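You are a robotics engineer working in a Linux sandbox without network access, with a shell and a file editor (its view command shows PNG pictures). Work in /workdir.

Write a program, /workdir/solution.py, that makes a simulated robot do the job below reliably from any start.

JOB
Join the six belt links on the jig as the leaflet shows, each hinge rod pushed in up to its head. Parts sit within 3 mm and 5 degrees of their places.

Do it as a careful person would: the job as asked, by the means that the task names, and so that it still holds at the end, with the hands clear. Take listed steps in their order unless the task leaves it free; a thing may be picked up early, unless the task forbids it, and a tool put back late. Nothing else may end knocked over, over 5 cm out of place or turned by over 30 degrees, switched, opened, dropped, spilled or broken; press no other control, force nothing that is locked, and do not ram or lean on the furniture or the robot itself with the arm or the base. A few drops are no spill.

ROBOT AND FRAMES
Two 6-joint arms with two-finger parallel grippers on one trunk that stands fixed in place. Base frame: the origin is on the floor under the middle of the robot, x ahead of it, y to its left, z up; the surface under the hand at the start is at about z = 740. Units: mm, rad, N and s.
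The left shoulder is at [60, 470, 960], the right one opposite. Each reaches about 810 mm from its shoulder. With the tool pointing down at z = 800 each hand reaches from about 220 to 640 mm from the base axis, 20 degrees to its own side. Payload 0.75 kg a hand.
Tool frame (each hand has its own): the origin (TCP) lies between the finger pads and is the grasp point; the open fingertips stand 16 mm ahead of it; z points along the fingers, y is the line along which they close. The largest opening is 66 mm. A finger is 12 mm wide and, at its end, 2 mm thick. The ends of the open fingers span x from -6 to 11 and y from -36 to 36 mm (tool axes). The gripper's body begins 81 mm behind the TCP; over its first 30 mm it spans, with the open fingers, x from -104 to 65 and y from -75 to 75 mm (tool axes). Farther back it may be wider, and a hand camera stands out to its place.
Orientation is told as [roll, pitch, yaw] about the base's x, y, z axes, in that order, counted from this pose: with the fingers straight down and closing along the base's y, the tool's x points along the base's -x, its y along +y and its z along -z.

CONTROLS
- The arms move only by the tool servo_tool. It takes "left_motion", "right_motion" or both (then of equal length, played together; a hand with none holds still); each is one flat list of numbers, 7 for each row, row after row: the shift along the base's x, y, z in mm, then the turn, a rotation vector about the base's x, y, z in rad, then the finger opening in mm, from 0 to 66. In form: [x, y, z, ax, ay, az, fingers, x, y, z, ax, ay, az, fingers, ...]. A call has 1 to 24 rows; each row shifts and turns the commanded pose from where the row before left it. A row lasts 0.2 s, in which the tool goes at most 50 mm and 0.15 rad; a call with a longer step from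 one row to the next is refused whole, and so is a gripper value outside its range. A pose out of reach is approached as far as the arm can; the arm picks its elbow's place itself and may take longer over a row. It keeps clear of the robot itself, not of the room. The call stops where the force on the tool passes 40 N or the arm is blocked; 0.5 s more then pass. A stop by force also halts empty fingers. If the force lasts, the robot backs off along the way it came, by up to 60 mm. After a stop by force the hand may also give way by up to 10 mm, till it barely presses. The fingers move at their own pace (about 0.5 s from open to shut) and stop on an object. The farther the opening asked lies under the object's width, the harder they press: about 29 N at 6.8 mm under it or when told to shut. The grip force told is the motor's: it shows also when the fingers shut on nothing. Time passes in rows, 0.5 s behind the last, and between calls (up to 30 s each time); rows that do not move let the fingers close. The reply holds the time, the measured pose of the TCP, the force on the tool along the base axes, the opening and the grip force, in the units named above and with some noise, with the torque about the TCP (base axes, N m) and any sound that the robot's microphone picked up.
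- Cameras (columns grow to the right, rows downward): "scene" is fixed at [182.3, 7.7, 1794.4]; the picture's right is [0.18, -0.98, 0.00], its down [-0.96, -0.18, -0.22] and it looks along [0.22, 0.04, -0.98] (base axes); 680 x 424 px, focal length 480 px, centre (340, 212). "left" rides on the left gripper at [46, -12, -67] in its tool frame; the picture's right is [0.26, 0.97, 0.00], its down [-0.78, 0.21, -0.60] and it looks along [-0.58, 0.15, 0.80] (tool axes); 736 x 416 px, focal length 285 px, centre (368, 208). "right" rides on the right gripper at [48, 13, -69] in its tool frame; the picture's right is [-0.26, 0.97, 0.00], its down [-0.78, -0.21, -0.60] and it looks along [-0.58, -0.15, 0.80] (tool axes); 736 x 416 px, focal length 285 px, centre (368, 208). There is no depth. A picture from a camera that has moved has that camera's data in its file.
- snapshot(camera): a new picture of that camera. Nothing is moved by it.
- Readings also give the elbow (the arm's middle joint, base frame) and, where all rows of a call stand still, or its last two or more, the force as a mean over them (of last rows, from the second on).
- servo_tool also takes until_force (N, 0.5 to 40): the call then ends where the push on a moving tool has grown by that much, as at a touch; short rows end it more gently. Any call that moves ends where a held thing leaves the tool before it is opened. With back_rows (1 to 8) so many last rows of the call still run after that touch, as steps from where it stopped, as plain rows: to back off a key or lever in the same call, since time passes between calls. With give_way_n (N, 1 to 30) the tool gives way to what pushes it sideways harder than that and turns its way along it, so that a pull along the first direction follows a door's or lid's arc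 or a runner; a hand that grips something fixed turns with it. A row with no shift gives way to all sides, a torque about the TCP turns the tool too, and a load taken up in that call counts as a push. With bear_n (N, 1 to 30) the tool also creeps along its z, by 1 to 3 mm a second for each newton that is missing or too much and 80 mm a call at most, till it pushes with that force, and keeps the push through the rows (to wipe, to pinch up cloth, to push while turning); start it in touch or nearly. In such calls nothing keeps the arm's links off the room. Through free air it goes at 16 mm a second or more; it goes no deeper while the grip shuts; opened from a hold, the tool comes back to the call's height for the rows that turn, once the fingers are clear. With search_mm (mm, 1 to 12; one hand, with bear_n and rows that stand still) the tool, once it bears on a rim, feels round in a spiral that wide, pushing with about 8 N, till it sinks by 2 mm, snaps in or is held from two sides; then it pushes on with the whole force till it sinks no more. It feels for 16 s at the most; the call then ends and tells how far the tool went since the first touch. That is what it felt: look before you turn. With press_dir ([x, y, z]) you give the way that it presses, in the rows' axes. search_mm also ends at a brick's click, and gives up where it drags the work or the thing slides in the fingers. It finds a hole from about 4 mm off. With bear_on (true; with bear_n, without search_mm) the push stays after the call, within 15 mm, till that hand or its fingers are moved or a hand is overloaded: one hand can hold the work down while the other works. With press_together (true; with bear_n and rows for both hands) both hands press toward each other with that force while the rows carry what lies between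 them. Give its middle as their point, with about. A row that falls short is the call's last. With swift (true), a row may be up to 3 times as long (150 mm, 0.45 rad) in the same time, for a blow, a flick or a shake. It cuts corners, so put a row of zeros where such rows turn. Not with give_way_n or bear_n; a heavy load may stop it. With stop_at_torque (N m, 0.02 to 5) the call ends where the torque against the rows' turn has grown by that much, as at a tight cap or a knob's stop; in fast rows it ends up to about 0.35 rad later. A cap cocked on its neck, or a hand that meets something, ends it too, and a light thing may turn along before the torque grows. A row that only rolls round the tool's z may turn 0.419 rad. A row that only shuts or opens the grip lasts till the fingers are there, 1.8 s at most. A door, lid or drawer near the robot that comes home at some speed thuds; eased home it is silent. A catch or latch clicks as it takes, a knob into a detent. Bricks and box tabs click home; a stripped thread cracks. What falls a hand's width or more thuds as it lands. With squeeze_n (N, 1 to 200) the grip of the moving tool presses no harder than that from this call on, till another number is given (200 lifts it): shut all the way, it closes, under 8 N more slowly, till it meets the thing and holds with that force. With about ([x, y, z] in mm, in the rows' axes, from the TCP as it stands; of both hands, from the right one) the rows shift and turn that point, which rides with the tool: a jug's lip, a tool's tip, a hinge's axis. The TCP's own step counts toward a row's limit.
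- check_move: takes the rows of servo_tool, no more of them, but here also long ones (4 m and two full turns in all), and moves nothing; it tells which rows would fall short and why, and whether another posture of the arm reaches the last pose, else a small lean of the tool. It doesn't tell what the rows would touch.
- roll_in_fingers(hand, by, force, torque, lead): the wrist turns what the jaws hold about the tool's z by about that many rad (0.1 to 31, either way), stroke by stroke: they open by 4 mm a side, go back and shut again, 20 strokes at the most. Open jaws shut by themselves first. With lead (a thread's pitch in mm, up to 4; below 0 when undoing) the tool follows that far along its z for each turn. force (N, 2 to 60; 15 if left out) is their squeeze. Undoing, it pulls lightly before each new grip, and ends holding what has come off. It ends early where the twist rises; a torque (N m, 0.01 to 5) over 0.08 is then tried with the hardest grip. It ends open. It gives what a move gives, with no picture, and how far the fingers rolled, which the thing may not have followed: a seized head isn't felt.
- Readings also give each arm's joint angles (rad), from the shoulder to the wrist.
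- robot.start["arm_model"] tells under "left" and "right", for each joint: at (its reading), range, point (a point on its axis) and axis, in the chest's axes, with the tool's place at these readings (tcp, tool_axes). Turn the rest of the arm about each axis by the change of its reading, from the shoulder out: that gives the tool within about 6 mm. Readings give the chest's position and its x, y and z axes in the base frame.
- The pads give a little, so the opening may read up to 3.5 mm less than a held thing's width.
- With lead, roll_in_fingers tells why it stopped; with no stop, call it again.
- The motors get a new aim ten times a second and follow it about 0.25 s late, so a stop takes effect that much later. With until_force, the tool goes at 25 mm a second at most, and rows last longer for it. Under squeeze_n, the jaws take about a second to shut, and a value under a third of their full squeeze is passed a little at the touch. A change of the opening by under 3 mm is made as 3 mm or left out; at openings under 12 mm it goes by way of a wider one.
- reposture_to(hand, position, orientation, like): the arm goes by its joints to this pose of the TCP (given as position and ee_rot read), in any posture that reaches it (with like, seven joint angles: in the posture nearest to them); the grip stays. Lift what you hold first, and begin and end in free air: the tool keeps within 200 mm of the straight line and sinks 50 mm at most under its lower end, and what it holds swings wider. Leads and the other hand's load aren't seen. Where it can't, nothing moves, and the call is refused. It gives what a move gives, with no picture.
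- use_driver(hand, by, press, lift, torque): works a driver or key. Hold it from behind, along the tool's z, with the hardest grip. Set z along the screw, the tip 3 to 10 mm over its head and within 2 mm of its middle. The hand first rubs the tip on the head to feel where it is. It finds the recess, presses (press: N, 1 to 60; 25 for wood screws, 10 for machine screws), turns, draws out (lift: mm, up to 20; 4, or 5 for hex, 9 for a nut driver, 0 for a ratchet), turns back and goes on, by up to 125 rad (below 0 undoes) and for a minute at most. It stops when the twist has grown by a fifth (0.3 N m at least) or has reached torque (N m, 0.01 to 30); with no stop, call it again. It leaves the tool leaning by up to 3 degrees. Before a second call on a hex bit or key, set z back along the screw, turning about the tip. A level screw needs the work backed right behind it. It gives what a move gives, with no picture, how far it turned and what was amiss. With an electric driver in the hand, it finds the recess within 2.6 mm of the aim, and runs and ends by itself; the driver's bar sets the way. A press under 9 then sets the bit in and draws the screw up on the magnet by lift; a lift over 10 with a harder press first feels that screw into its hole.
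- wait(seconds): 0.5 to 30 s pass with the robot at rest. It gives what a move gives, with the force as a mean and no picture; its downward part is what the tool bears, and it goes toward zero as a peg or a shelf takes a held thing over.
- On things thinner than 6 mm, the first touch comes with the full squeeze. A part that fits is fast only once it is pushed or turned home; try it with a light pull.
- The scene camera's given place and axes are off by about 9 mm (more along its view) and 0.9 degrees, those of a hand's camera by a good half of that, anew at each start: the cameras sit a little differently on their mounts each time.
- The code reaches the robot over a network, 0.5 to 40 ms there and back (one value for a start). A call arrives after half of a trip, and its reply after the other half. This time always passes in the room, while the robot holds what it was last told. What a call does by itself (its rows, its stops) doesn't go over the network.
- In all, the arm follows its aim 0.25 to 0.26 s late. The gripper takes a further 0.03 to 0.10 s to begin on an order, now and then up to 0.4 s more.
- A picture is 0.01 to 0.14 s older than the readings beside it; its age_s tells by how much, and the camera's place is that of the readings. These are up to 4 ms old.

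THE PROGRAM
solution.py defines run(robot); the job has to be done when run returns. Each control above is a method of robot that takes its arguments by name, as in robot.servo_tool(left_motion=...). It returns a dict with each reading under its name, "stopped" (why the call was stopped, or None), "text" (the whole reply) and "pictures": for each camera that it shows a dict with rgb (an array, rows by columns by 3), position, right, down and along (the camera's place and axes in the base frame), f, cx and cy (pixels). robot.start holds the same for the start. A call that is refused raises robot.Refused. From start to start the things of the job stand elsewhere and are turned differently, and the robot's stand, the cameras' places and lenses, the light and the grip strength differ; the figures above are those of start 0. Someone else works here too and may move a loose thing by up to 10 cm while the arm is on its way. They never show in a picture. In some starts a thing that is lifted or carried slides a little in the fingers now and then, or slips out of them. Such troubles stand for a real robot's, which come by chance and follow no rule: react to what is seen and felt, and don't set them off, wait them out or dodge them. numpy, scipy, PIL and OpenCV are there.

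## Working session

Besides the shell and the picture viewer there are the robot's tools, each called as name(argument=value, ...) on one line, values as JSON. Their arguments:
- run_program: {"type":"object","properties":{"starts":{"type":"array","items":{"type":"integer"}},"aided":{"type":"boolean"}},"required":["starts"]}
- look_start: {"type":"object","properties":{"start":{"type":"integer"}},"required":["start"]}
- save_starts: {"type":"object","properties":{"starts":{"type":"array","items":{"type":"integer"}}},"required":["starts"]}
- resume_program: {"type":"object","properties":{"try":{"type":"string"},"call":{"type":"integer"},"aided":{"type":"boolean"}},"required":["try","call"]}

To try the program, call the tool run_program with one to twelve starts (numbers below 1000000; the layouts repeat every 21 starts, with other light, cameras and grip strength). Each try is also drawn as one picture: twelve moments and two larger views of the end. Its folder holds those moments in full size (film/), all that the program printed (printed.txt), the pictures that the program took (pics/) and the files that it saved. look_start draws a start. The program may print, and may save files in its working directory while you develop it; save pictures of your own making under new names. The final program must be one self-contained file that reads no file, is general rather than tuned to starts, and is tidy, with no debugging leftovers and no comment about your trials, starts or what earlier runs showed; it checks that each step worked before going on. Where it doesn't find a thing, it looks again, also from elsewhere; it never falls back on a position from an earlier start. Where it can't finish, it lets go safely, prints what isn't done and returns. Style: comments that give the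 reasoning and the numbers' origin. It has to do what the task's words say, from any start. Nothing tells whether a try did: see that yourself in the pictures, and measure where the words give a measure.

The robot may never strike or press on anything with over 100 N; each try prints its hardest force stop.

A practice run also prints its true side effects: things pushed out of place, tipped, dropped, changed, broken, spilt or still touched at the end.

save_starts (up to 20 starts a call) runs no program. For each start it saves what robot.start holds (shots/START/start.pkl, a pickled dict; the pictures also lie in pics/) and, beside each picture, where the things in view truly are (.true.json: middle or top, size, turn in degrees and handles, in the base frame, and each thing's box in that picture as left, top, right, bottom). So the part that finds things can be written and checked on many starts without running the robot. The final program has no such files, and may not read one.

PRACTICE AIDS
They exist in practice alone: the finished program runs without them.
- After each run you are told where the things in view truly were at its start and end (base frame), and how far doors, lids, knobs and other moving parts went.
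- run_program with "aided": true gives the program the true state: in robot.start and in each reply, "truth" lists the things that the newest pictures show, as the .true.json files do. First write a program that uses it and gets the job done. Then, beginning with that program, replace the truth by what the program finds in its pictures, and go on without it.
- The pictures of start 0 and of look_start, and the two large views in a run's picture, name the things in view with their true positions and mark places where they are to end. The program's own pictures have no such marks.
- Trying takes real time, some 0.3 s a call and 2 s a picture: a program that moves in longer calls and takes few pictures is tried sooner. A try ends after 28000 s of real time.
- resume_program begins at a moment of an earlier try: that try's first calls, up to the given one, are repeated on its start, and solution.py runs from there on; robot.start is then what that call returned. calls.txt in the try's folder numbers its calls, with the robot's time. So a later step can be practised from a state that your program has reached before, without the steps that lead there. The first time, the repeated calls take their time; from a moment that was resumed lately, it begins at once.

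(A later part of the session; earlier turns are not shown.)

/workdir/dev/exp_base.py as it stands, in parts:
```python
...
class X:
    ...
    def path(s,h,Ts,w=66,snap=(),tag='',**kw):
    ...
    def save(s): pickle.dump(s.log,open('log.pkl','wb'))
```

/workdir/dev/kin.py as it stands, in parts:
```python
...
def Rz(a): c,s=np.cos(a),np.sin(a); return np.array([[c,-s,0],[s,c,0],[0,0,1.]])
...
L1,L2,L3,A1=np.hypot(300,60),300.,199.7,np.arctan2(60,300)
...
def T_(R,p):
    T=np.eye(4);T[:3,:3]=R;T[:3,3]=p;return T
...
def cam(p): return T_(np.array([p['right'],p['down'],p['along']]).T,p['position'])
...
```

View /workdir/my/a.png

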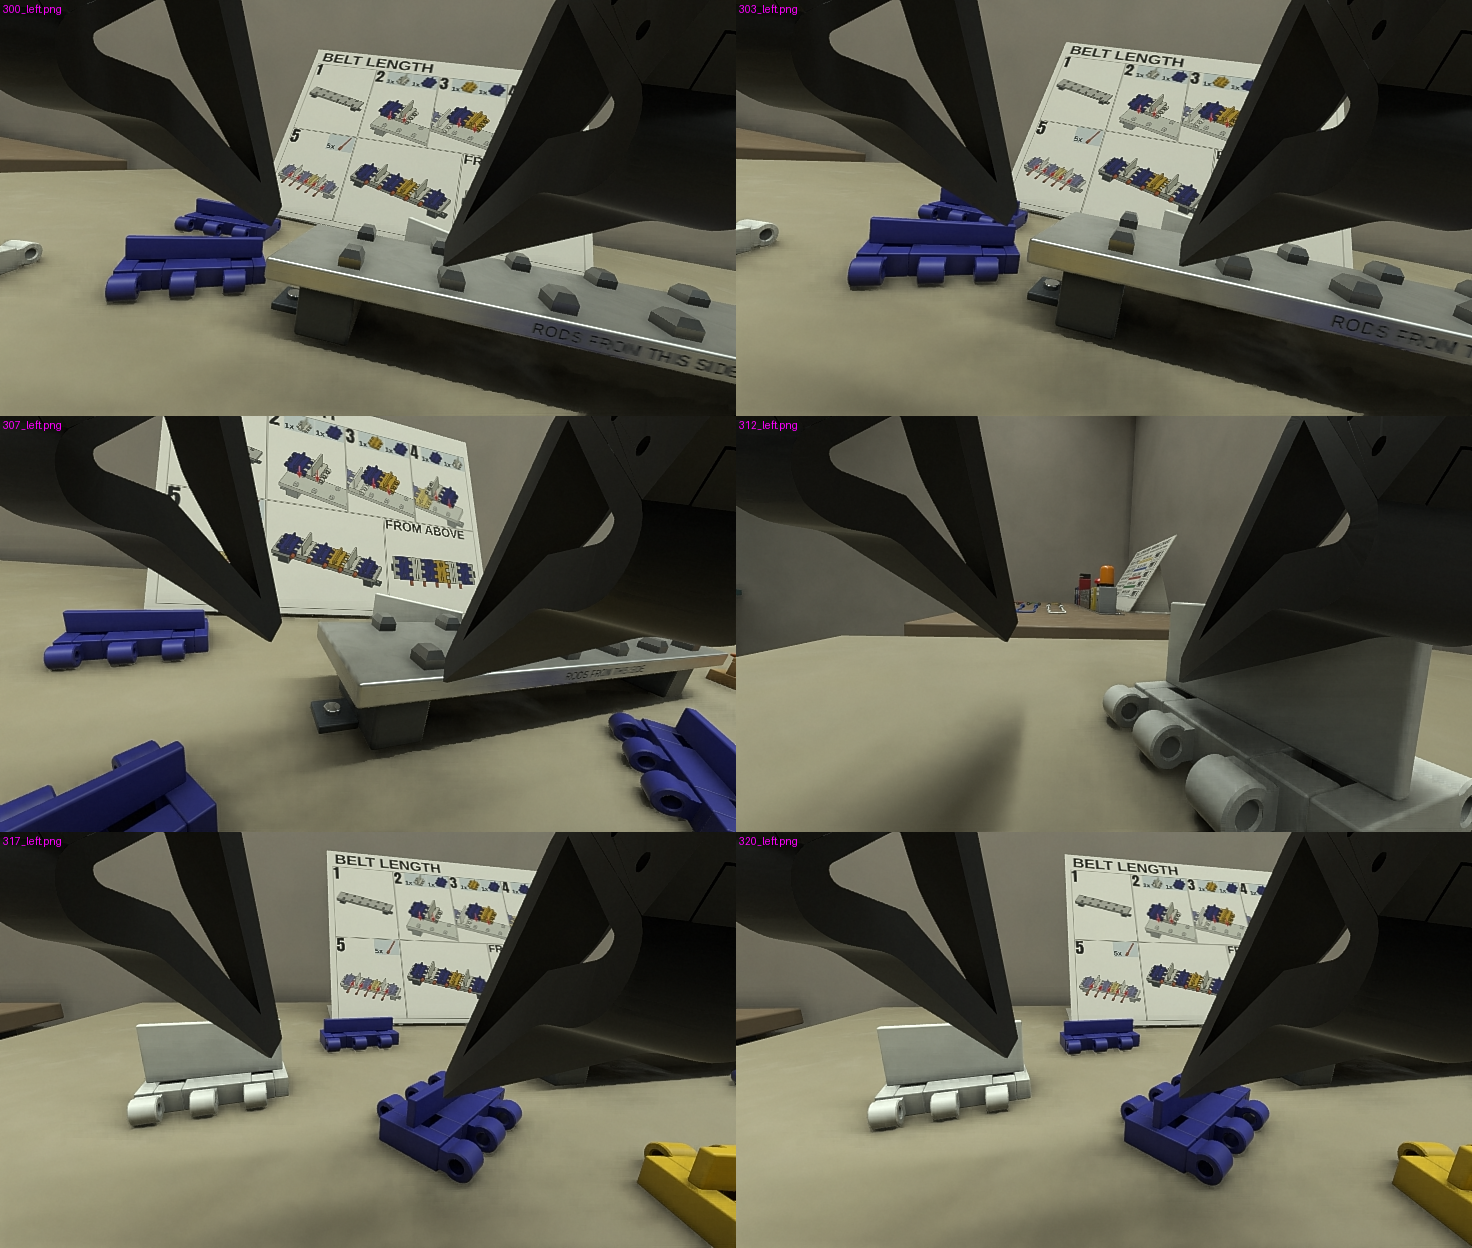

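View /workdir/my/b.png

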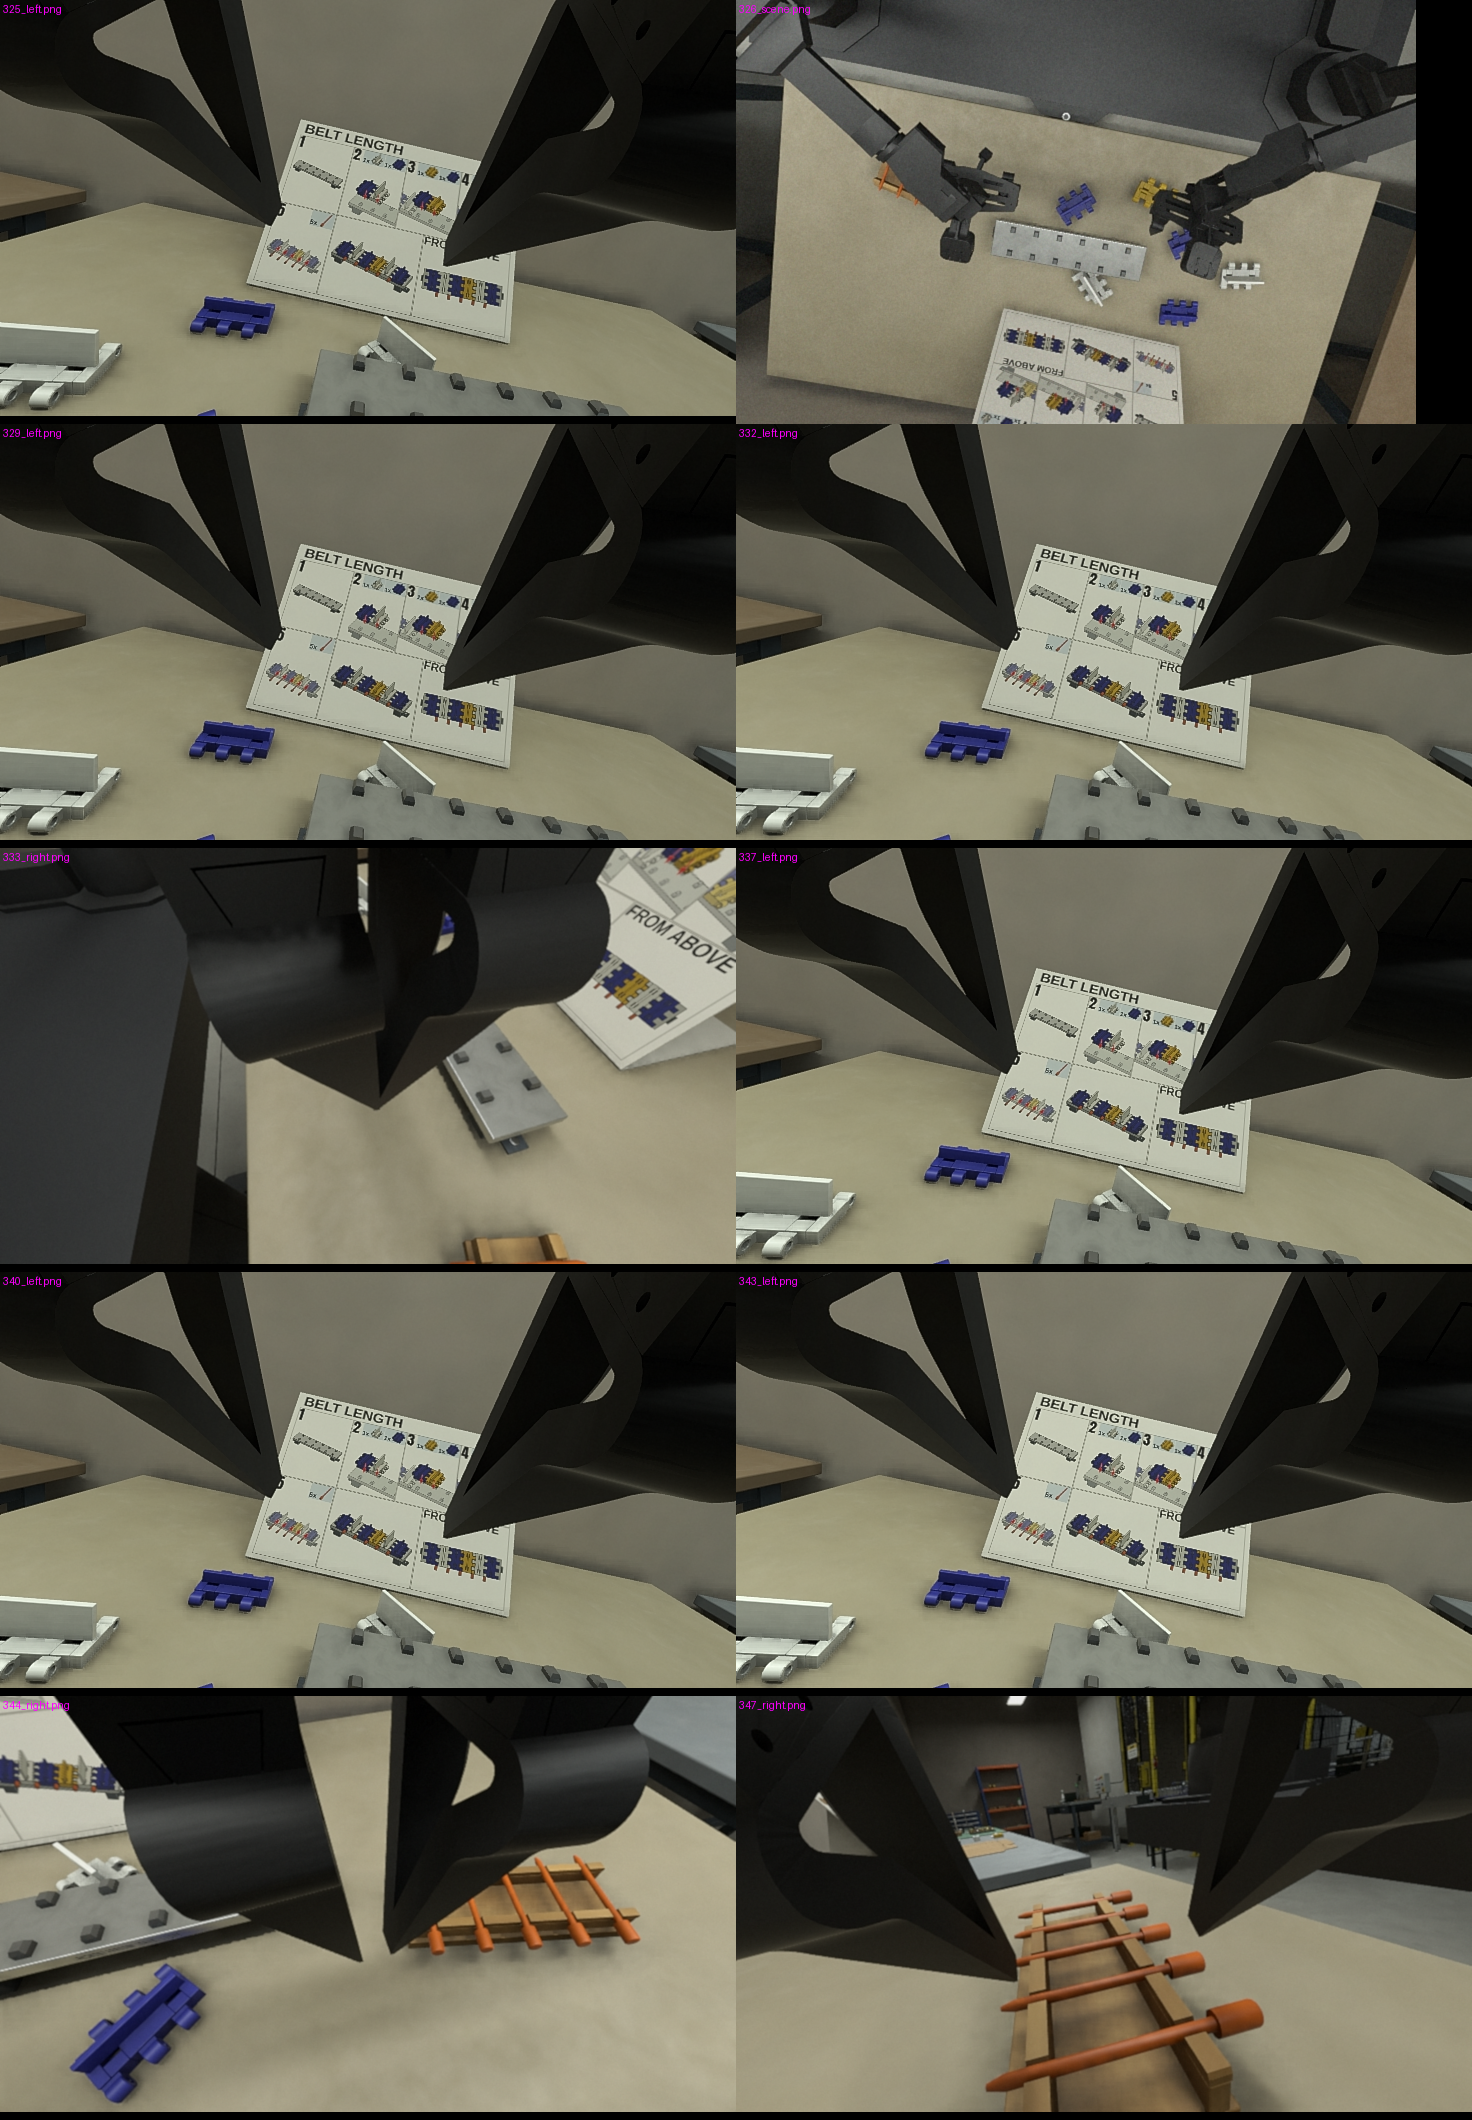

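```bash
cd /workdir; cat > dev/vis0.py <<'EOF'
# measuring rig: parametric wire models and a multi-picture edge fit
import numpy as np, cv2, pickle
from kin import *
from scipy.spatial import ConvexHull
class Model:
    def __init__(s,step=2.): s.P=[];s.T=[];s.N=[];s.hulls=[];s.cyls=[];s.step=step
    def line(s,a,b,n1,n2,n=None):
        a=np.array(a,float);b=np.array(b,float);L=np.linalg.norm(b-a)
        n=n or max(1,int(round(L/s.step))); t=(np.arange(n)+.5)/n
        s.P.append(a+t[:,None]*(b-a)); s.T.append(np.tile((b-a)/L,(n,1))); s.N.append(np.tile([n1,n2],(n,1,1)))
    def frustum(s,c,h0,h1,z0,z1,ns=None,skip=()):
        sg=[(-1,-1),(1,-1),(1,1),(-1,1)]
        lo=[np.array([c[0]+a*h0[0],c[1]+b*h0[1],z0]) for a,b in sg]; hi=[np.array([c[0]+a*h1[0],c[1]+b*h1[1],z1]) for a,b in sg]
        nn=[]
        for i in range(4):
            n=np.cross(lo[(i+1)%4]-lo[i],hi[i]-lo[i]); nn.append(n/np.linalg.norm(n))
        for i in range(4):
            k=ns[i%2] if ns else None
            if 'lo' not in skip: s.line(lo[i],lo[(i+1)%4],nn[i],[0,0,-1],k)
            s.line(hi[i],hi[(i+1)%4],nn[i],[0,0,1],k)
            s.line(lo[i],hi[i],nn[i],nn[i-1],ns[2] if ns else None)
        s.hulls.append(np.array([[*nn[i],nn[i]@lo[i]] for i in range(4)]+[[0,0,1,z1],[0,0,-1,-z0]]))
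    def circle(s,c,r,face,n=16,inner=False):
        a=(np.arange(n)+.5)*2*np.pi/n; u=np.c_[np.cos(a),0*a,np.sin(a)]
        s.P.append(np.array(c)+r*u); s.T.append(np.c_[-np.sin(a),0*a,np.cos(a)])
        f=np.tile([0,face,0],(n,1)); s.N.append(np.stack([f,f if inner else u],1))
    def cyl(s,c,y0,y1,r0,r1=None,n=5,caps=(1,1)):
        r1=r0 if r1 is None else r1
        if caps[0]: s.circle([c[0],y0,c[1]],r0,-1)
        if caps[1]: s.circle([c[0],y1,c[1]],r1,1)
        s.cyls.append((c[0],c[1],y0,y1,r0,r1,n))
        a=np.arange(12)*np.pi/6; r=min(r0,r1)*.97
        s.hulls.append(np.array([[np.cos(t),0,np.sin(t),r+c[0]*np.cos(t)+c[1]*np.sin(t)] for t in a]+[[0,1,0,y1],[0,-1,0,-y0]]))
    def done(s):
        s.P=np.vstack(s.P);s.T=np.vstack(s.T);s.N=np.vstack(s.N).astype(float); return s
    def points(s,eye):
        P=[s.P];T=[s.T];ok=[(np.einsum('nkj,nj->nk',s.N,eye-s.P)>0).any(1)]
        for x,z,y0,y1,r0,r1,n in s.cyls:
            d=np.array([eye[0]-x,eye[2]-z]); D=np.linalg.norm(d); a0=np.arctan2(d[1],d[0]); t=(np.arange(n)+.5)/n
            k=(r1-r0)/(y1-y0); re=r0+k*(eye[1]-y0)
            for sg in (-1,1):
                a=a0+sg*np.arccos(np.clip(re/D,-1,1)); r=r0+(r1-r0)*t
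                P.append(np.c_[x+r*np.cos(a),y0+(y1-y0)*t,z+r*np.sin(a)]); tt=np.array([k*np.cos(a),1,k*np.sin(a)])
                T.append(np.tile(tt/np.linalg.norm(tt),(n,1))); ok.append(np.full(n,abs(re)<D))
        return np.vstack(P),np.vstack(T),np.concatenate(ok)
def hidden(hulls,eye,P,shrink=.15):
    out=np.zeros(len(P),bool); D=P-eye
    for H in hulls:
        num=H[:,3]-shrink-H[:,:3]@eye; den=D@H[:,:3].T
        with np.errstate(all='ignore'): t=num/den
        t0=np.where(den<0,t,0).max(1); t1=np.where(den>0,t,1).min(1)
        out|=t0<np.minimum(t1,1)
    return out
def project(pic,Pc): return np.c_[pic['cx']-.5+pic['f']*Pc[:,0]/Pc[:,2],pic['cy']-.5+pic['f']*Pc[:,1]/Pc[:,2]]
def tf(T,P): return P@T[:3,:3].T+T[:3,3]
def twist(v): return T_(Rot.from_rotvec(v[3:]).as_matrix(),v[:3])
def search(img,uv,nrm,R):
    s=np.arange(-R-1,R+1.01,.5); tan=np.c_[-nrm[:,1],nrm[:,0]]; prof=0
    for k in (-1,0,1):
        q=(uv+k*tan)[:,None]+s[None,:,None]*nrm[:,None]
        prof=prof+cv2.remap(img,q[...,0].astype('f4'),q[...,1].astype('f4'),cv2.INTER_LINEAR,borderMode=cv2.BORDER_REPLICATE)/3
    g=np.linalg.norm(prof[:,2:]-prof[:,:-2],axis=2); s=s[1:-1]
    pk=(g[:,1:-1]>=g[:,2:])&(g[:,1:-1]>g[:,:-2]); sc=pk*np.sqrt(g[:,1:-1])*np.exp(-.5*(s[1:-1]/(R*.6))**2)
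    i=sc.argmax(1)+1; r=np.arange(len(uv)); a,b,c=g[r,i-1],g[r,i],g[r,i+1]
    return s[i]+.25*(a-c)/np.minimum(a-2*b+c,-1e-6),np.where(sc.max(1)>0,b,0)
def prep(pic): return cv2.GaussianBlur(pic['rgb'].astype('f4'),(0,0),.6)
def fingermask(pic):
    g=cv2.GaussianBlur(pic['rgb'].astype('f4'),(0,0),1); m=((g.max(2)<62)&(np.ptp(g,axis=2)<12)).astype('u1')
    m=cv2.morphologyEx(m,cv2.MORPH_OPEN,np.ones((5,5)))
    n,l=cv2.connectedComponents(m); keep=[k for k in set(l[-1]) if k]; return cv2.dilate(np.isin(l,keep).astype('u1'),np.ones((9,9)))>0
def fit(build,par,free,views,Rs=(6,4,3,2,2,2),prior=3.):
    """views: list of dicts pic,T (object->camera). free: names of shape parameters to fit."""
    for v in views:
        if 'img' not in v: v['img']=prep(v['pic']); v['mask']=fingermask(v['pic'])
    for R in Rs:
        m=build(par); ms=[build({**par,k:par[k]+.05}) for k in free]
        n=len(free)+6*len(views); Js=[];rs=[];ws=[]
        for vi,v in enumerate(views):
            T=v['T'];pic=v['pic']; eye=np.linalg.inv(T)[:3,3]
            P,Tn,ok=m.points(eye); ok&=~hidden(m.hulls,eye,P); Pc=tf(T,P); ok&=Pc[:,2]>10
            uv=project(pic,Pc); ok&=(uv[:,0]>3)&(uv[:,0]<732)&(uv[:,1]>3)&(uv[:,1]<412)
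            ok[ok]&=~v['mask'][uv[ok,1].astype(int),uv[ok,0].astype(int)]
            P,Tn,uv=P[ok],Tn[ok],uv[ok]; t=project(pic,tf(T,P+.1*Tn))-uv; t/=np.linalg.norm(t,axis=1)[:,None]+1e-9; nr=np.c_[-t[:,1],t[:,0]]
            d,g=search(v['img'],uv,nr,R); J=np.zeros((len(P),n))
            for k,mm in enumerate(ms): J[:,k]=((project(pic,tf(T,mm.points(eye)[0][ok]))-uv)*nr).sum(1)/.05
            for k in range(6):
                e=np.zeros(6);e[k]=.01 if k<3 else 1e-4
                J[:,len(free)+6*vi+k]=((project(pic,tf(T@twist(e),P))-uv)*nr).sum(1)/e[k]
            Js.append(J);rs.append(d);ws.append(np.minimum(g/15,1)**2); v['uv']=uv;v['d']=d;v['w']=ws[-1]
        J=np.vstack(Js);r=np.concatenate(rs);w0=np.concatenate(ws);x=np.zeros(n)
        lam=np.r_[np.full(len(free),prior),np.tile([.01]*3+[30]*3,len(views))]
        for it in range(6):
            w=w0/(1+((r-J@x)/(R*.25))**2); x=np.linalg.solve((J.T*w)@J+np.diag(lam),(J.T*w)@r)
        par={**par,**{k:par[k]+x[i] for i,k in enumerate(free)}}
        for vi,v in enumerate(views): v['T']=v['T']@twist(x[len(free)+6*vi:][:6])
    for v in views: v['q']=(np.sum(v['w']*(abs(v['d'])<.7))/np.sum(v['w']),len(v['d']))
    return par
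def shift_search(m,v,R=40):
    """best picture shift of the projected wire model, applied as a turn of the camera"""
    pic=v['pic'];T=v['T'];eye=np.linalg.inv(T)[:3,3]; img=cv2.GaussianBlur(pic['rgb'].astype('f4'),(0,0),1.2)
    gx=cv2.Sobel(img,-1,1,0)/8;gy=cv2.Sobel(img,-1,0,1)/8; mask=fingermask(pic)
    E=[]
    for a in np.arange(8)*np.pi/8:
        e=np.linalg.norm(gx*np.cos(a)+gy*np.sin(a),axis=2); o=np.linalg.norm(-gx*np.sin(a)+gy*np.cos(a),axis=2)
        e=np.clip(e-o,0,None); e=e/(e+5); e[mask]=.15; E.append(cv2.copyMakeBorder(cv2.GaussianBlur(e,(0,0),1.2),R,R,R,R,cv2.BORDER_CONSTANT,value=.15))
    P,Tn,ok=m.points(eye); ok&=~hidden(m.hulls,eye,P); best=(-1,)
    for sc in (.9,.95,1,1.05,1.1):
      for ro in (-.08,-.04,0,.04,.08):
        T2=T_(Rz(ro),[0,0,0])@T; T2[:3,3]*=sc
        uv=project(pic,tf(T2,P)); k=ok&(tf(T2,P)[:,2]>10)&(uv[:,0]>0)&(uv[:,0]<735)&(uv[:,1]>0)&(uv[:,1]<415)
        t=project(pic,tf(T2,P+.1*Tn))-uv; o=np.round(np.arctan2(t[:,0],-t[:,1])/(np.pi/8)).astype(int)%8
        S=sum(E[b][y:y+2*R+1,x:x+2*R+1] for (x,y),b in zip(np.round(uv[k]).astype(int),o[k]))/k.sum()
        if S.max()>best[0]: best=(S.max(),T2,np.unravel_index(S.argmax(),S.shape),uv[k].mean(0))
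    _,T2,(dy,dx),c=best
    ray=lambda p:np.r_[(p-[pic['cx'],pic['cy']])/pic['f'],1]
    a,b=ray(c),ray(c+[dx-R,dy-R]); v['T']=T_(Rot.align_vectors([b/np.linalg.norm(b)],[a/np.linalg.norm(a)])[0].as_matrix(),[0,0,0])@T2
def show(views,out,s=3,pad=10,maxw=1600):
    from PIL import Image,ImageDraw
    W=Image.new('RGB',(maxw,4000));x=y=hh=0
    for v in views:
        uv=v['uv']; a=np.maximum(uv.min(0)-pad,0).astype(int); b=np.minimum(uv.max(0)+pad,[736,416]).astype(int)
        k=min(s,maxw/(b[0]-a[0]))
        im=Image.fromarray(v['pic']['rgb'][a[1]:b[1],a[0]:b[0]]); im=im.resize((int(im.width*k),int(im.height*k)),Image.BICUBIC); d=ImageDraw.Draw(im)
        for p,e,w in zip((uv-a+.5)*k,v['d'],v['w']): d.rectangle([p[0]-1,p[1]-1,p[0],p[1]],fill='cyan' if w<.2 else 'lime' if abs(e)<.7 else 'red')
        im=im.rotate(180)
        if x+im.width>maxw: x=0;y+=hh;hh=0
        W.paste(im,(x,y));x+=im.width;hh=max(hh,im.height)
    W.crop((0,0,maxw,y+hh)).save(out)
def link(p):
    m=Model()
    m.frustum((0,0),(p['bx'],p['by']),(p['bx'],p['by']),p['z0'],p['bz'],ns=(14,36,6))
    m.frustum((0,0),(p['rx'],p['ry']),(p['rx'],p['ry']),p['bz'],p['rz'],ns=(2,36,8))
    for sg in (-1,1):
        for k in range(3):
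            y=sg*(-p['k0']+k*p['kp']); m.cyl((sg*25,p['kz']),y-p['kw'],y+p['kw'],p['kr'])
            for f in (-1,1): m.circle([sg*25,y+f*p['kw'],p['kz']],p['hr'],f,inner=True)
            m.frustum((sg*(p['bx']+25)/2,y),((25-p['bx'])/2,p['kw']),((25-p['bx'])/2,p['kw']),p['kz']-p['nz'],p['kz']+p['nz'],ns=(2,4,3))
    return m.done()
def jig(p):
    m=Model()
    m.frustum((0,0),(p['px'],p['py']),(p['px'],p['py']),-p['pt'],0,ns=(120,32,4))
    for i in range(6):
        for sg in (-1,1): m.frustum(((i-2.5)*50,sg*p['ty']),(p['ax'],p['ay']),(p['bx'],p['by']),0,p['th'],ns=(4,6,4))
    for sg in (-1,1): m.frustum((sg*p['lx'],0),(p['lw'],p['ly']),(p['lw'],p['ly']),-p['lh'],-p['pt'],ns=(8,12,8))
    return m.done()
EOF
cat > /tmp/a.py <<'EOF'
import sys; sys.path.insert(0,'dev')
from vis0 import *
np.set_printoptions(precision=2,suppress=True,linewidth=250)
L=pickle.load(open('runs/004_start0/log.pkl','rb'))
pics=[r['pictures']['left'] for r in L if 'left' in r['pictures']]
par=dict(bx=16,by=42,z0=0,bz=14,rx=2,ry=40,rz=29,k0=35,kp=28,kw=6,kr=7,kz=7,hr=4.5,nz=5)
def V(pic,c,yaw): return dict(pic=pic,T=np.linalg.inv(cam(pic))@T_(Rz(np.radians(yaw)),[*c,740]))
views=[V(pics[8],(384,58),-138),V(pics[9],(331,224),-14),V(pics[10],(331,224),-14),V(pics[11],(331,224),-14),V(pics[13],(424,423),11)][:4]
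views.append(V(pics[9],(384,58),-138)); views.append(V(pics[12],(486,294),-145))
for v in views: shift_search(link(par),v)
fit(link,par,[],views)
for it in range(3):
    par=fit(link,par,['bx','by','bz','rx','ry','rz','k0','kp','kw','kr','kz','hr','nz'],views,Rs=(3,3,2,2))
    print({k:round(float(v),2) for k,v in par.items()},[v['q'] for v in views])
for v in views: T=cam(v['pic'])@v['T']; print(T[:3,3],np.degrees(Rot.from_matrix(T[:3,:3]).as_euler('xyz')))
show(views,'my/a.png',s=3)
EOF
python3 /tmp/a.py
```

```text
{'bx': 16.88, 'by': 42.18, 'z0': 0.0, 'bz': 14.19, 'rx': 2.23, 'ry': 40.02, 'rz': 28.92, 'k0': 35.38, 'kp': 28.31, 'kw': 6.09, 'kr': 7.15, 'kz': 7.18, 'hr': 4.03, 'nz': 6.27} [(np.float32(0.8571916), 519), (np.float32(0.88036764), 538), (np.float32(0.84358555), 517), (np.float32(0.76833594), 589), (np.float32(0.69060296), 399), (np.float32(0.84543), 587)]
{'bx': 16.92, 'by': 42.2, 'z0': 0.0, 'bz': 14.02, 'rx': 2.24, 'ry': 40.04, 'rz': 28.7, 'k0': 35.42, 'kp': 28.34, 'kw': 6.08, 'kr': 7.19, 'kz': 7.01, 'hr': 3.93, 'nz': 6.34} [(np.float32(0.8540866), 517), (np.float32(0.88709193), 536), (np.float32(0.85845697), 517), (np.float32(0.7611351), 592), (np.float32(0.7168992), 394), (np.float32(0.84615636), 581)]
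{'bx': 16.92, 'by': 42.12, 'z0': 0.0, 'bz': 13.71, 'rx': 2.24, 'ry': 39.97, 'rz': 28.29, 'k0': 35.36, 'kp': 28.3, 'kw': 6.07, 'kr': 7.12, 'kz': 6.71, 'hr': 3.88, 'nz': 6.39} [(np.float32(0.85046303), 521), (np.float32(0.87291384), 536), (np.float32(0.86833596), 517), (np.float32(0.75342166), 592), (np.float32(0.71095264), 407), (np.float32(0.85134995), 578)]
[396.14  69.44 727.89] [  -1.73    0.41 -136.87]
[343.25 234.19 728.  ] [  1.24   1.21 -12.74]
[344.71 230.48 728.51] [  0.6    1.01 -13.  ]
[328.04 240.92 728.2 ] [  0.96   1.11 -12.89]
[409.02  60.16 724.23] [  -1.98    0.77 -137.  ]
[498.72 304.39 725.81] [  -0.9    -0.85 -143.54]
```

View /workdir/my/a.png

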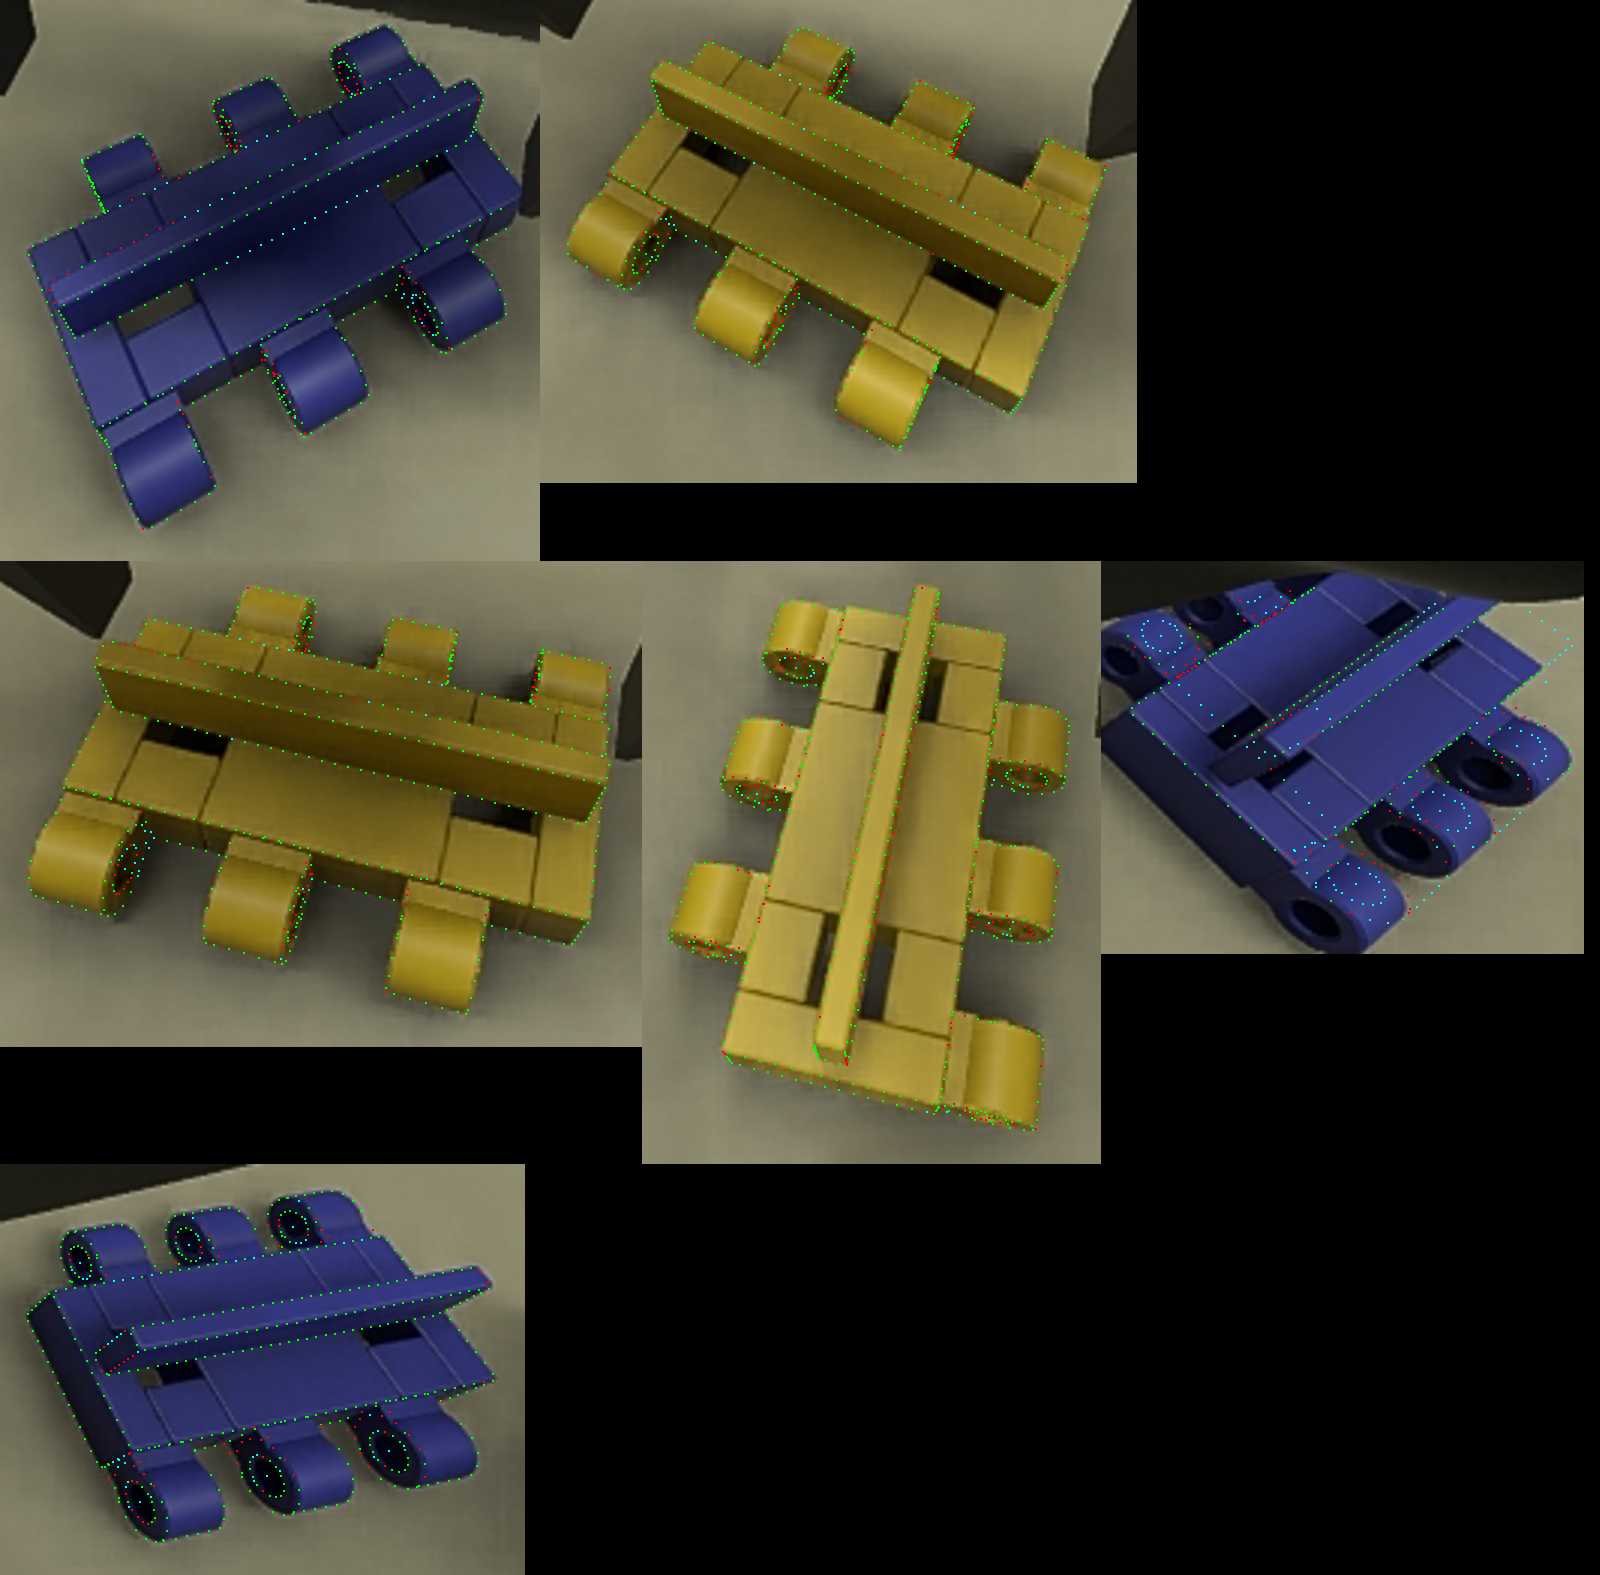

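```bash
cd /workdir; cat > /tmp/a.py <<'EOF'
import sys; sys.path.insert(0,'dev')
from vis0 import *
np.set_printoptions(precision=2,suppress=True,linewidth=250)
L=pickle.load(open('runs/004_start0/log.pkl','rb')); L2=pickle.load(open('runs/007_start0/log.pkl','rb'))
pics=[r['pictures']['left'] for r in L if 'left' in r['pictures']]
p2=[r['pictures']['left'] for r in L2[1:] if 'left' in r['pictures']]
par=dict(px=165,py=42,pt=10,ty=26,ax=5,ay=7,bx=3,by=4,th=8,lx=145,lw=12,ly=20,lh=40)
def V(pic,c=(505,55,770),yaw=-90): return dict(pic=pic,T=np.linalg.inv(cam(pic))@T_(Rz(np.radians(yaw)),c))
views=[V(pics[6]),V(pics[7]),V(pics[8]),V(p2[0]),V(p2[37]),V(p2[38])]
for v in views: shift_search(jig(par),v,50)
fit(jig,par,[],views,Rs=(10,8,6,4))
for it in range(4):
    par=fit(jig,par,list(par),views,Rs=(8,6,4,3) if it<2 else (3,3,2,2))
    print({k:round(float(v),2) for k,v in par.items()},[round(float(v['q'][0]),2) for v in views])
for v in views: T=cam(v['pic'])@v['T']; print(T[:3,3],np.degrees(Rot.from_matrix(T[:3,:3]).as_euler('xyz')))
show(views,'my/a.png',s=1.4)
EOF
python3 /tmp/a.py
```

```text
{'px': 164.03, 'py': 39.64, 'pt': 11.55, 'ty': 26.2, 'ax': 5.73, 'ay': 7.0, 'bx': 4.33, 'by': 4.94, 'th': 9.19, 'lx': 143.16, 'lw': 12.19, 'ly': 19.84, 'lh': 40.07} [0.47, 0.66, 0.73, 0.71, 0.38, 0.36]
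{'px': 163.92, 'py': 38.97, 'pt': 11.87, 'ty': 25.84, 'ax': 5.71, 'ay': 6.76, 'bx': 4.46, 'by': 4.85, 'th': 9.41, 'lx': 140.97, 'lw': 12.34, 'ly': 19.56, 'lh': 40.05} [0.54, 0.49, 0.7, 0.67, 0.52, 0.41]
{'px': 163.74, 'py': 38.97, 'pt': 11.77, 'ty': 25.9, 'ax': 5.65, 'ay': 6.8, 'bx': 3.71, 'by': 4.92, 'th': 9.13, 'lx': 139.93, 'lw': 12.09, 'ly': 19.37, 'lh': 40.03} [0.85, 0.76, 0.76, 0.83, 0.67, 0.8]
{'px': 163.64, 'py': 38.99, 'pt': 11.74, 'ty': 25.92, 'ax': 5.69, 'ay': 6.81, 'bx': 3.71, 'by': 4.94, 'th': 9.06, 'lx': 139.83, 'lw': 12.07, 'ly': 19.31, 'lh': 39.97} [0.85, 0.77, 0.76, 0.79, 0.71, 0.89]
[492.47  70.77 772.93] [ -1.02   1.14 -88.44]
[493.18  69.66 773.16] [ -1.     1.15 -88.45]
[491.17  72.55 773.27] [ -0.55   1.24 -88.66]
[498.32  71.76 779.64] [ -0.28   0.69 -87.91]
[520.22  64.25 782.8 ] [  3.23   0.57 -86.51]
[506.76  70.69 789.22] [  0.89  -0.15 -87.99]
```

View /workdir/my/a.png

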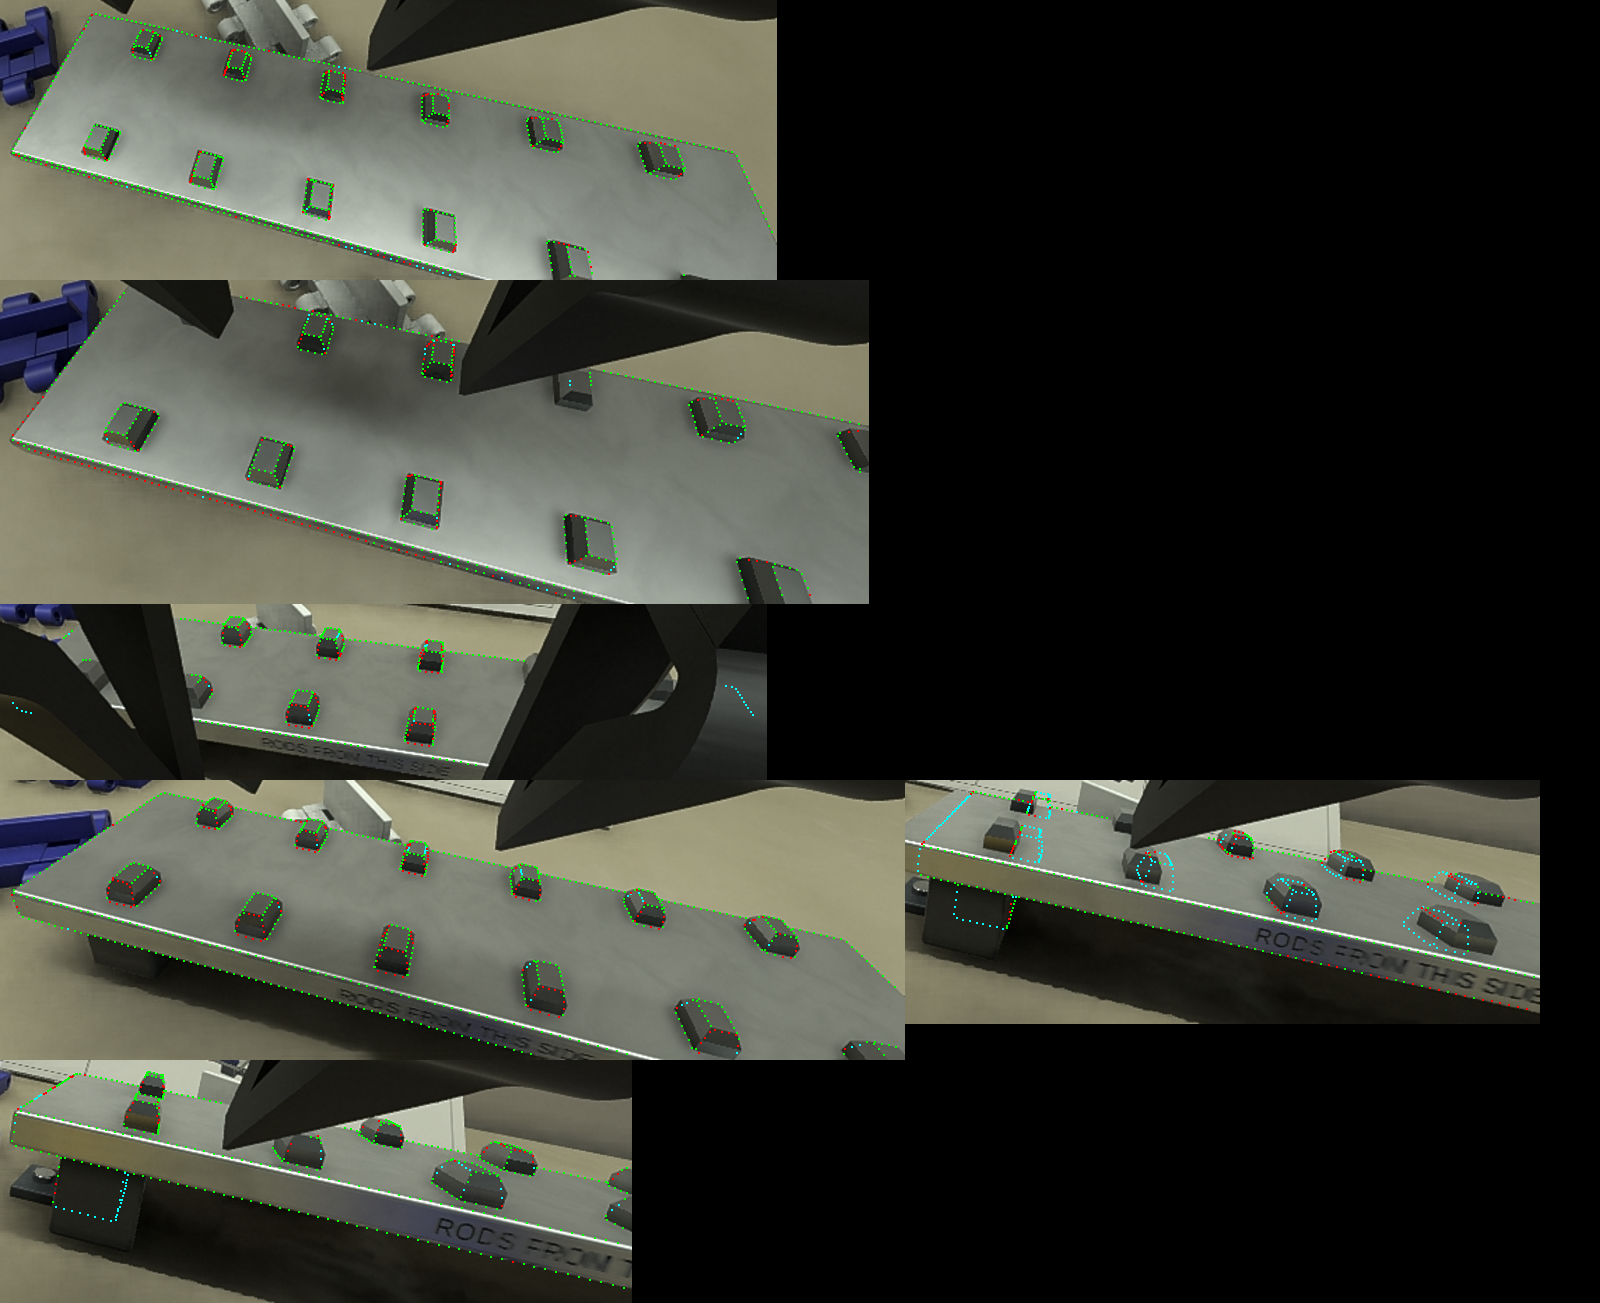

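```bash
cd /workdir; cat >> dev/vis0.py <<'EOF'
def jig(p):
    m=Model()
    m.frustum((0,0),(p['px'],p['py']),(p['px'],p['py']),-p['pt'],0,ns=(120,32,4))
    for i in range(6):
        for sg in (-1,1):
            c=((i-2.5)*50,sg*p['ty'])
            m.frustum(c,(p['ax'],p['ay']),(p['ax'],p['ay']),0,p['t0'],ns=(4,6,2))
            m.frustum(c,(p['ax'],p['ay']),(p['bx'],p['by']),p['t0'],p['th'],ns=(4,6,3),skip=['lo'])
    for sg in (-1,1): m.frustum((sg*p['lx'],0),(p['lw'],p['ly']),(p['lw'],p['ly']),-p['lh'],-p['pt'],ns=(12,16,16))
    return m.done()
def addrod(m,p,x,z):
    m.cyl((x,z),-p['hl'],0,p['hr'],n=10); m.cyl((x,z),0,p['sl'],p['sr'],n=30,caps=(0,0)); m.cyl((x,z),p['sl'],p['tl'],p['sr'],p['tr'],n=5,caps=(0,1))
def rods(p):
    m=Model()
    for i in range(5): addrod(m,p,(i-2)*40,0)
    return m.done()
EOF
cat > /tmp/a.py <<'EOF'
import sys; sys.path.insert(0,'dev')
from vis0 import *
np.set_printoptions(precision=2,suppress=True,linewidth=250)
L=pickle.load(open('runs/004_start0/log.pkl','rb')); L2=pickle.load(open('runs/007_start0/log.pkl','rb'))
pics=[r['pictures']['left'] for r in L if 'left' in r['pictures']]
p2=[r['pictures']['left'] for r in L2[1:] if 'left' in r['pictures']]
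par=dict(px=164,py=39,pt=12,ty=26,ax=5,ay=7,bx=3,by=4.5,th=9,t0=4,lx=140,lw=12,ly=22,lh=48)
def V(pic,c=(498,70,780),yaw=-88): return dict(pic=pic,T=np.linalg.inv(cam(pic))@T_(Rz(np.radians(yaw)),c))
views=[V(pics[6]),V(pics[7]),V(pics[8]),V(p2[0]),V(p2[37],(502,71,787)),V(p2[38],(502,71,787)),V(p2[39],(502,71,787)),V(pics[10],(492,72,774))]
for v in views: shift_search(jig(par),v,30)
fit(jig,par,[],views,Rs=(8,6,4,4,3))
for it in range(4):
    par=fit(jig,par,list(par),views,Rs=(6,4,3) if it<2 else (3,2,2,2))
print({k:round(float(v),2) for k,v in par.items()},[round(float(v['q'][0]),2) for v in views])
for v in views: T=cam(v['pic'])@v['T']; print(T[:3,3],np.degrees(Rot.from_matrix(T[:3,:3]).as_euler('xyz')))
jv=views[4:]
pr=[r['pictures']['right'] for r in L+L2[1:] if 'right' in r['pictures']]
par=dict(hl=20,hr=5.5,sl=73,sr=3,tl=81,tr=1)
c=np.array([396,-271,769])-30*np.array([np.cos(np.radians(-13)),np.sin(np.radians(-13)),0])
views=[V(pr[i],c,-103) for i in (1,2,3,7,8)]
for v in views: shift_search(rods(par),v,40)
fit(rods,par,[],views,Rs=(8,6,4,4,3))
for it in range(4):
    par=fit(rods,par,list(par),views,Rs=(6,4,3) if it<2 else (3,2,2,2))
print({k:round(float(v),2) for k,v in par.items()},[round(float(v['q'][0]),2) for v in views])
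for v in views: T=cam(v['pic'])@v['T']; print(T[:3,3]-c,np.degrees(Rot.from_matrix(T[:3,:3]).as_euler('xyz')))
show(jv+views,'my/a.png',s=1.7)
EOF
python3 /tmp/a.py
```

```text
{'px': 163.97, 'py': 38.89, 'pt': 11.7, 'ty': 25.98, 'ax': 5.58, 'ay': 6.57, 'bx': 3.63, 'by': 4.63, 'th': 9.1, 't0': 5.04, 'lx': 140.34, 'lw': 11.82, 'ly': 20.24, 'lh': 50.64} [0.9, 0.87, 0.96, 0.97, 0.93, 0.94, 0.82, 0.82]
[492.34  70.79 772.71] [ -0.56   1.17 -88.43]
[493.05  69.66 773.06] [ -0.79   1.12 -88.45]
[492.67  72.84 772.59] [ -0.84   1.42 -88.4 ]
[498.46  71.76 779.52] [ -0.22   0.67 -87.89]
[505.78  71.53 788.25] [  0.72  -0.05 -87.97]
[506.71  70.62 789.2 ] [  0.93  -0.17 -88.09]
[510.1   59.45 787.83] [  0.57  -0.42 -88.06]
[495.69  70.86 769.7 ] [ -0.53   1.3  -88.18]Traceback (most recent call last):
  File "/tmp/a.py", line 20, in <module>
    views=[V(pr[i],c,-103) for i in (1,2,3,7,8)]
             ~~^^^
IndexError: list index out of range
```

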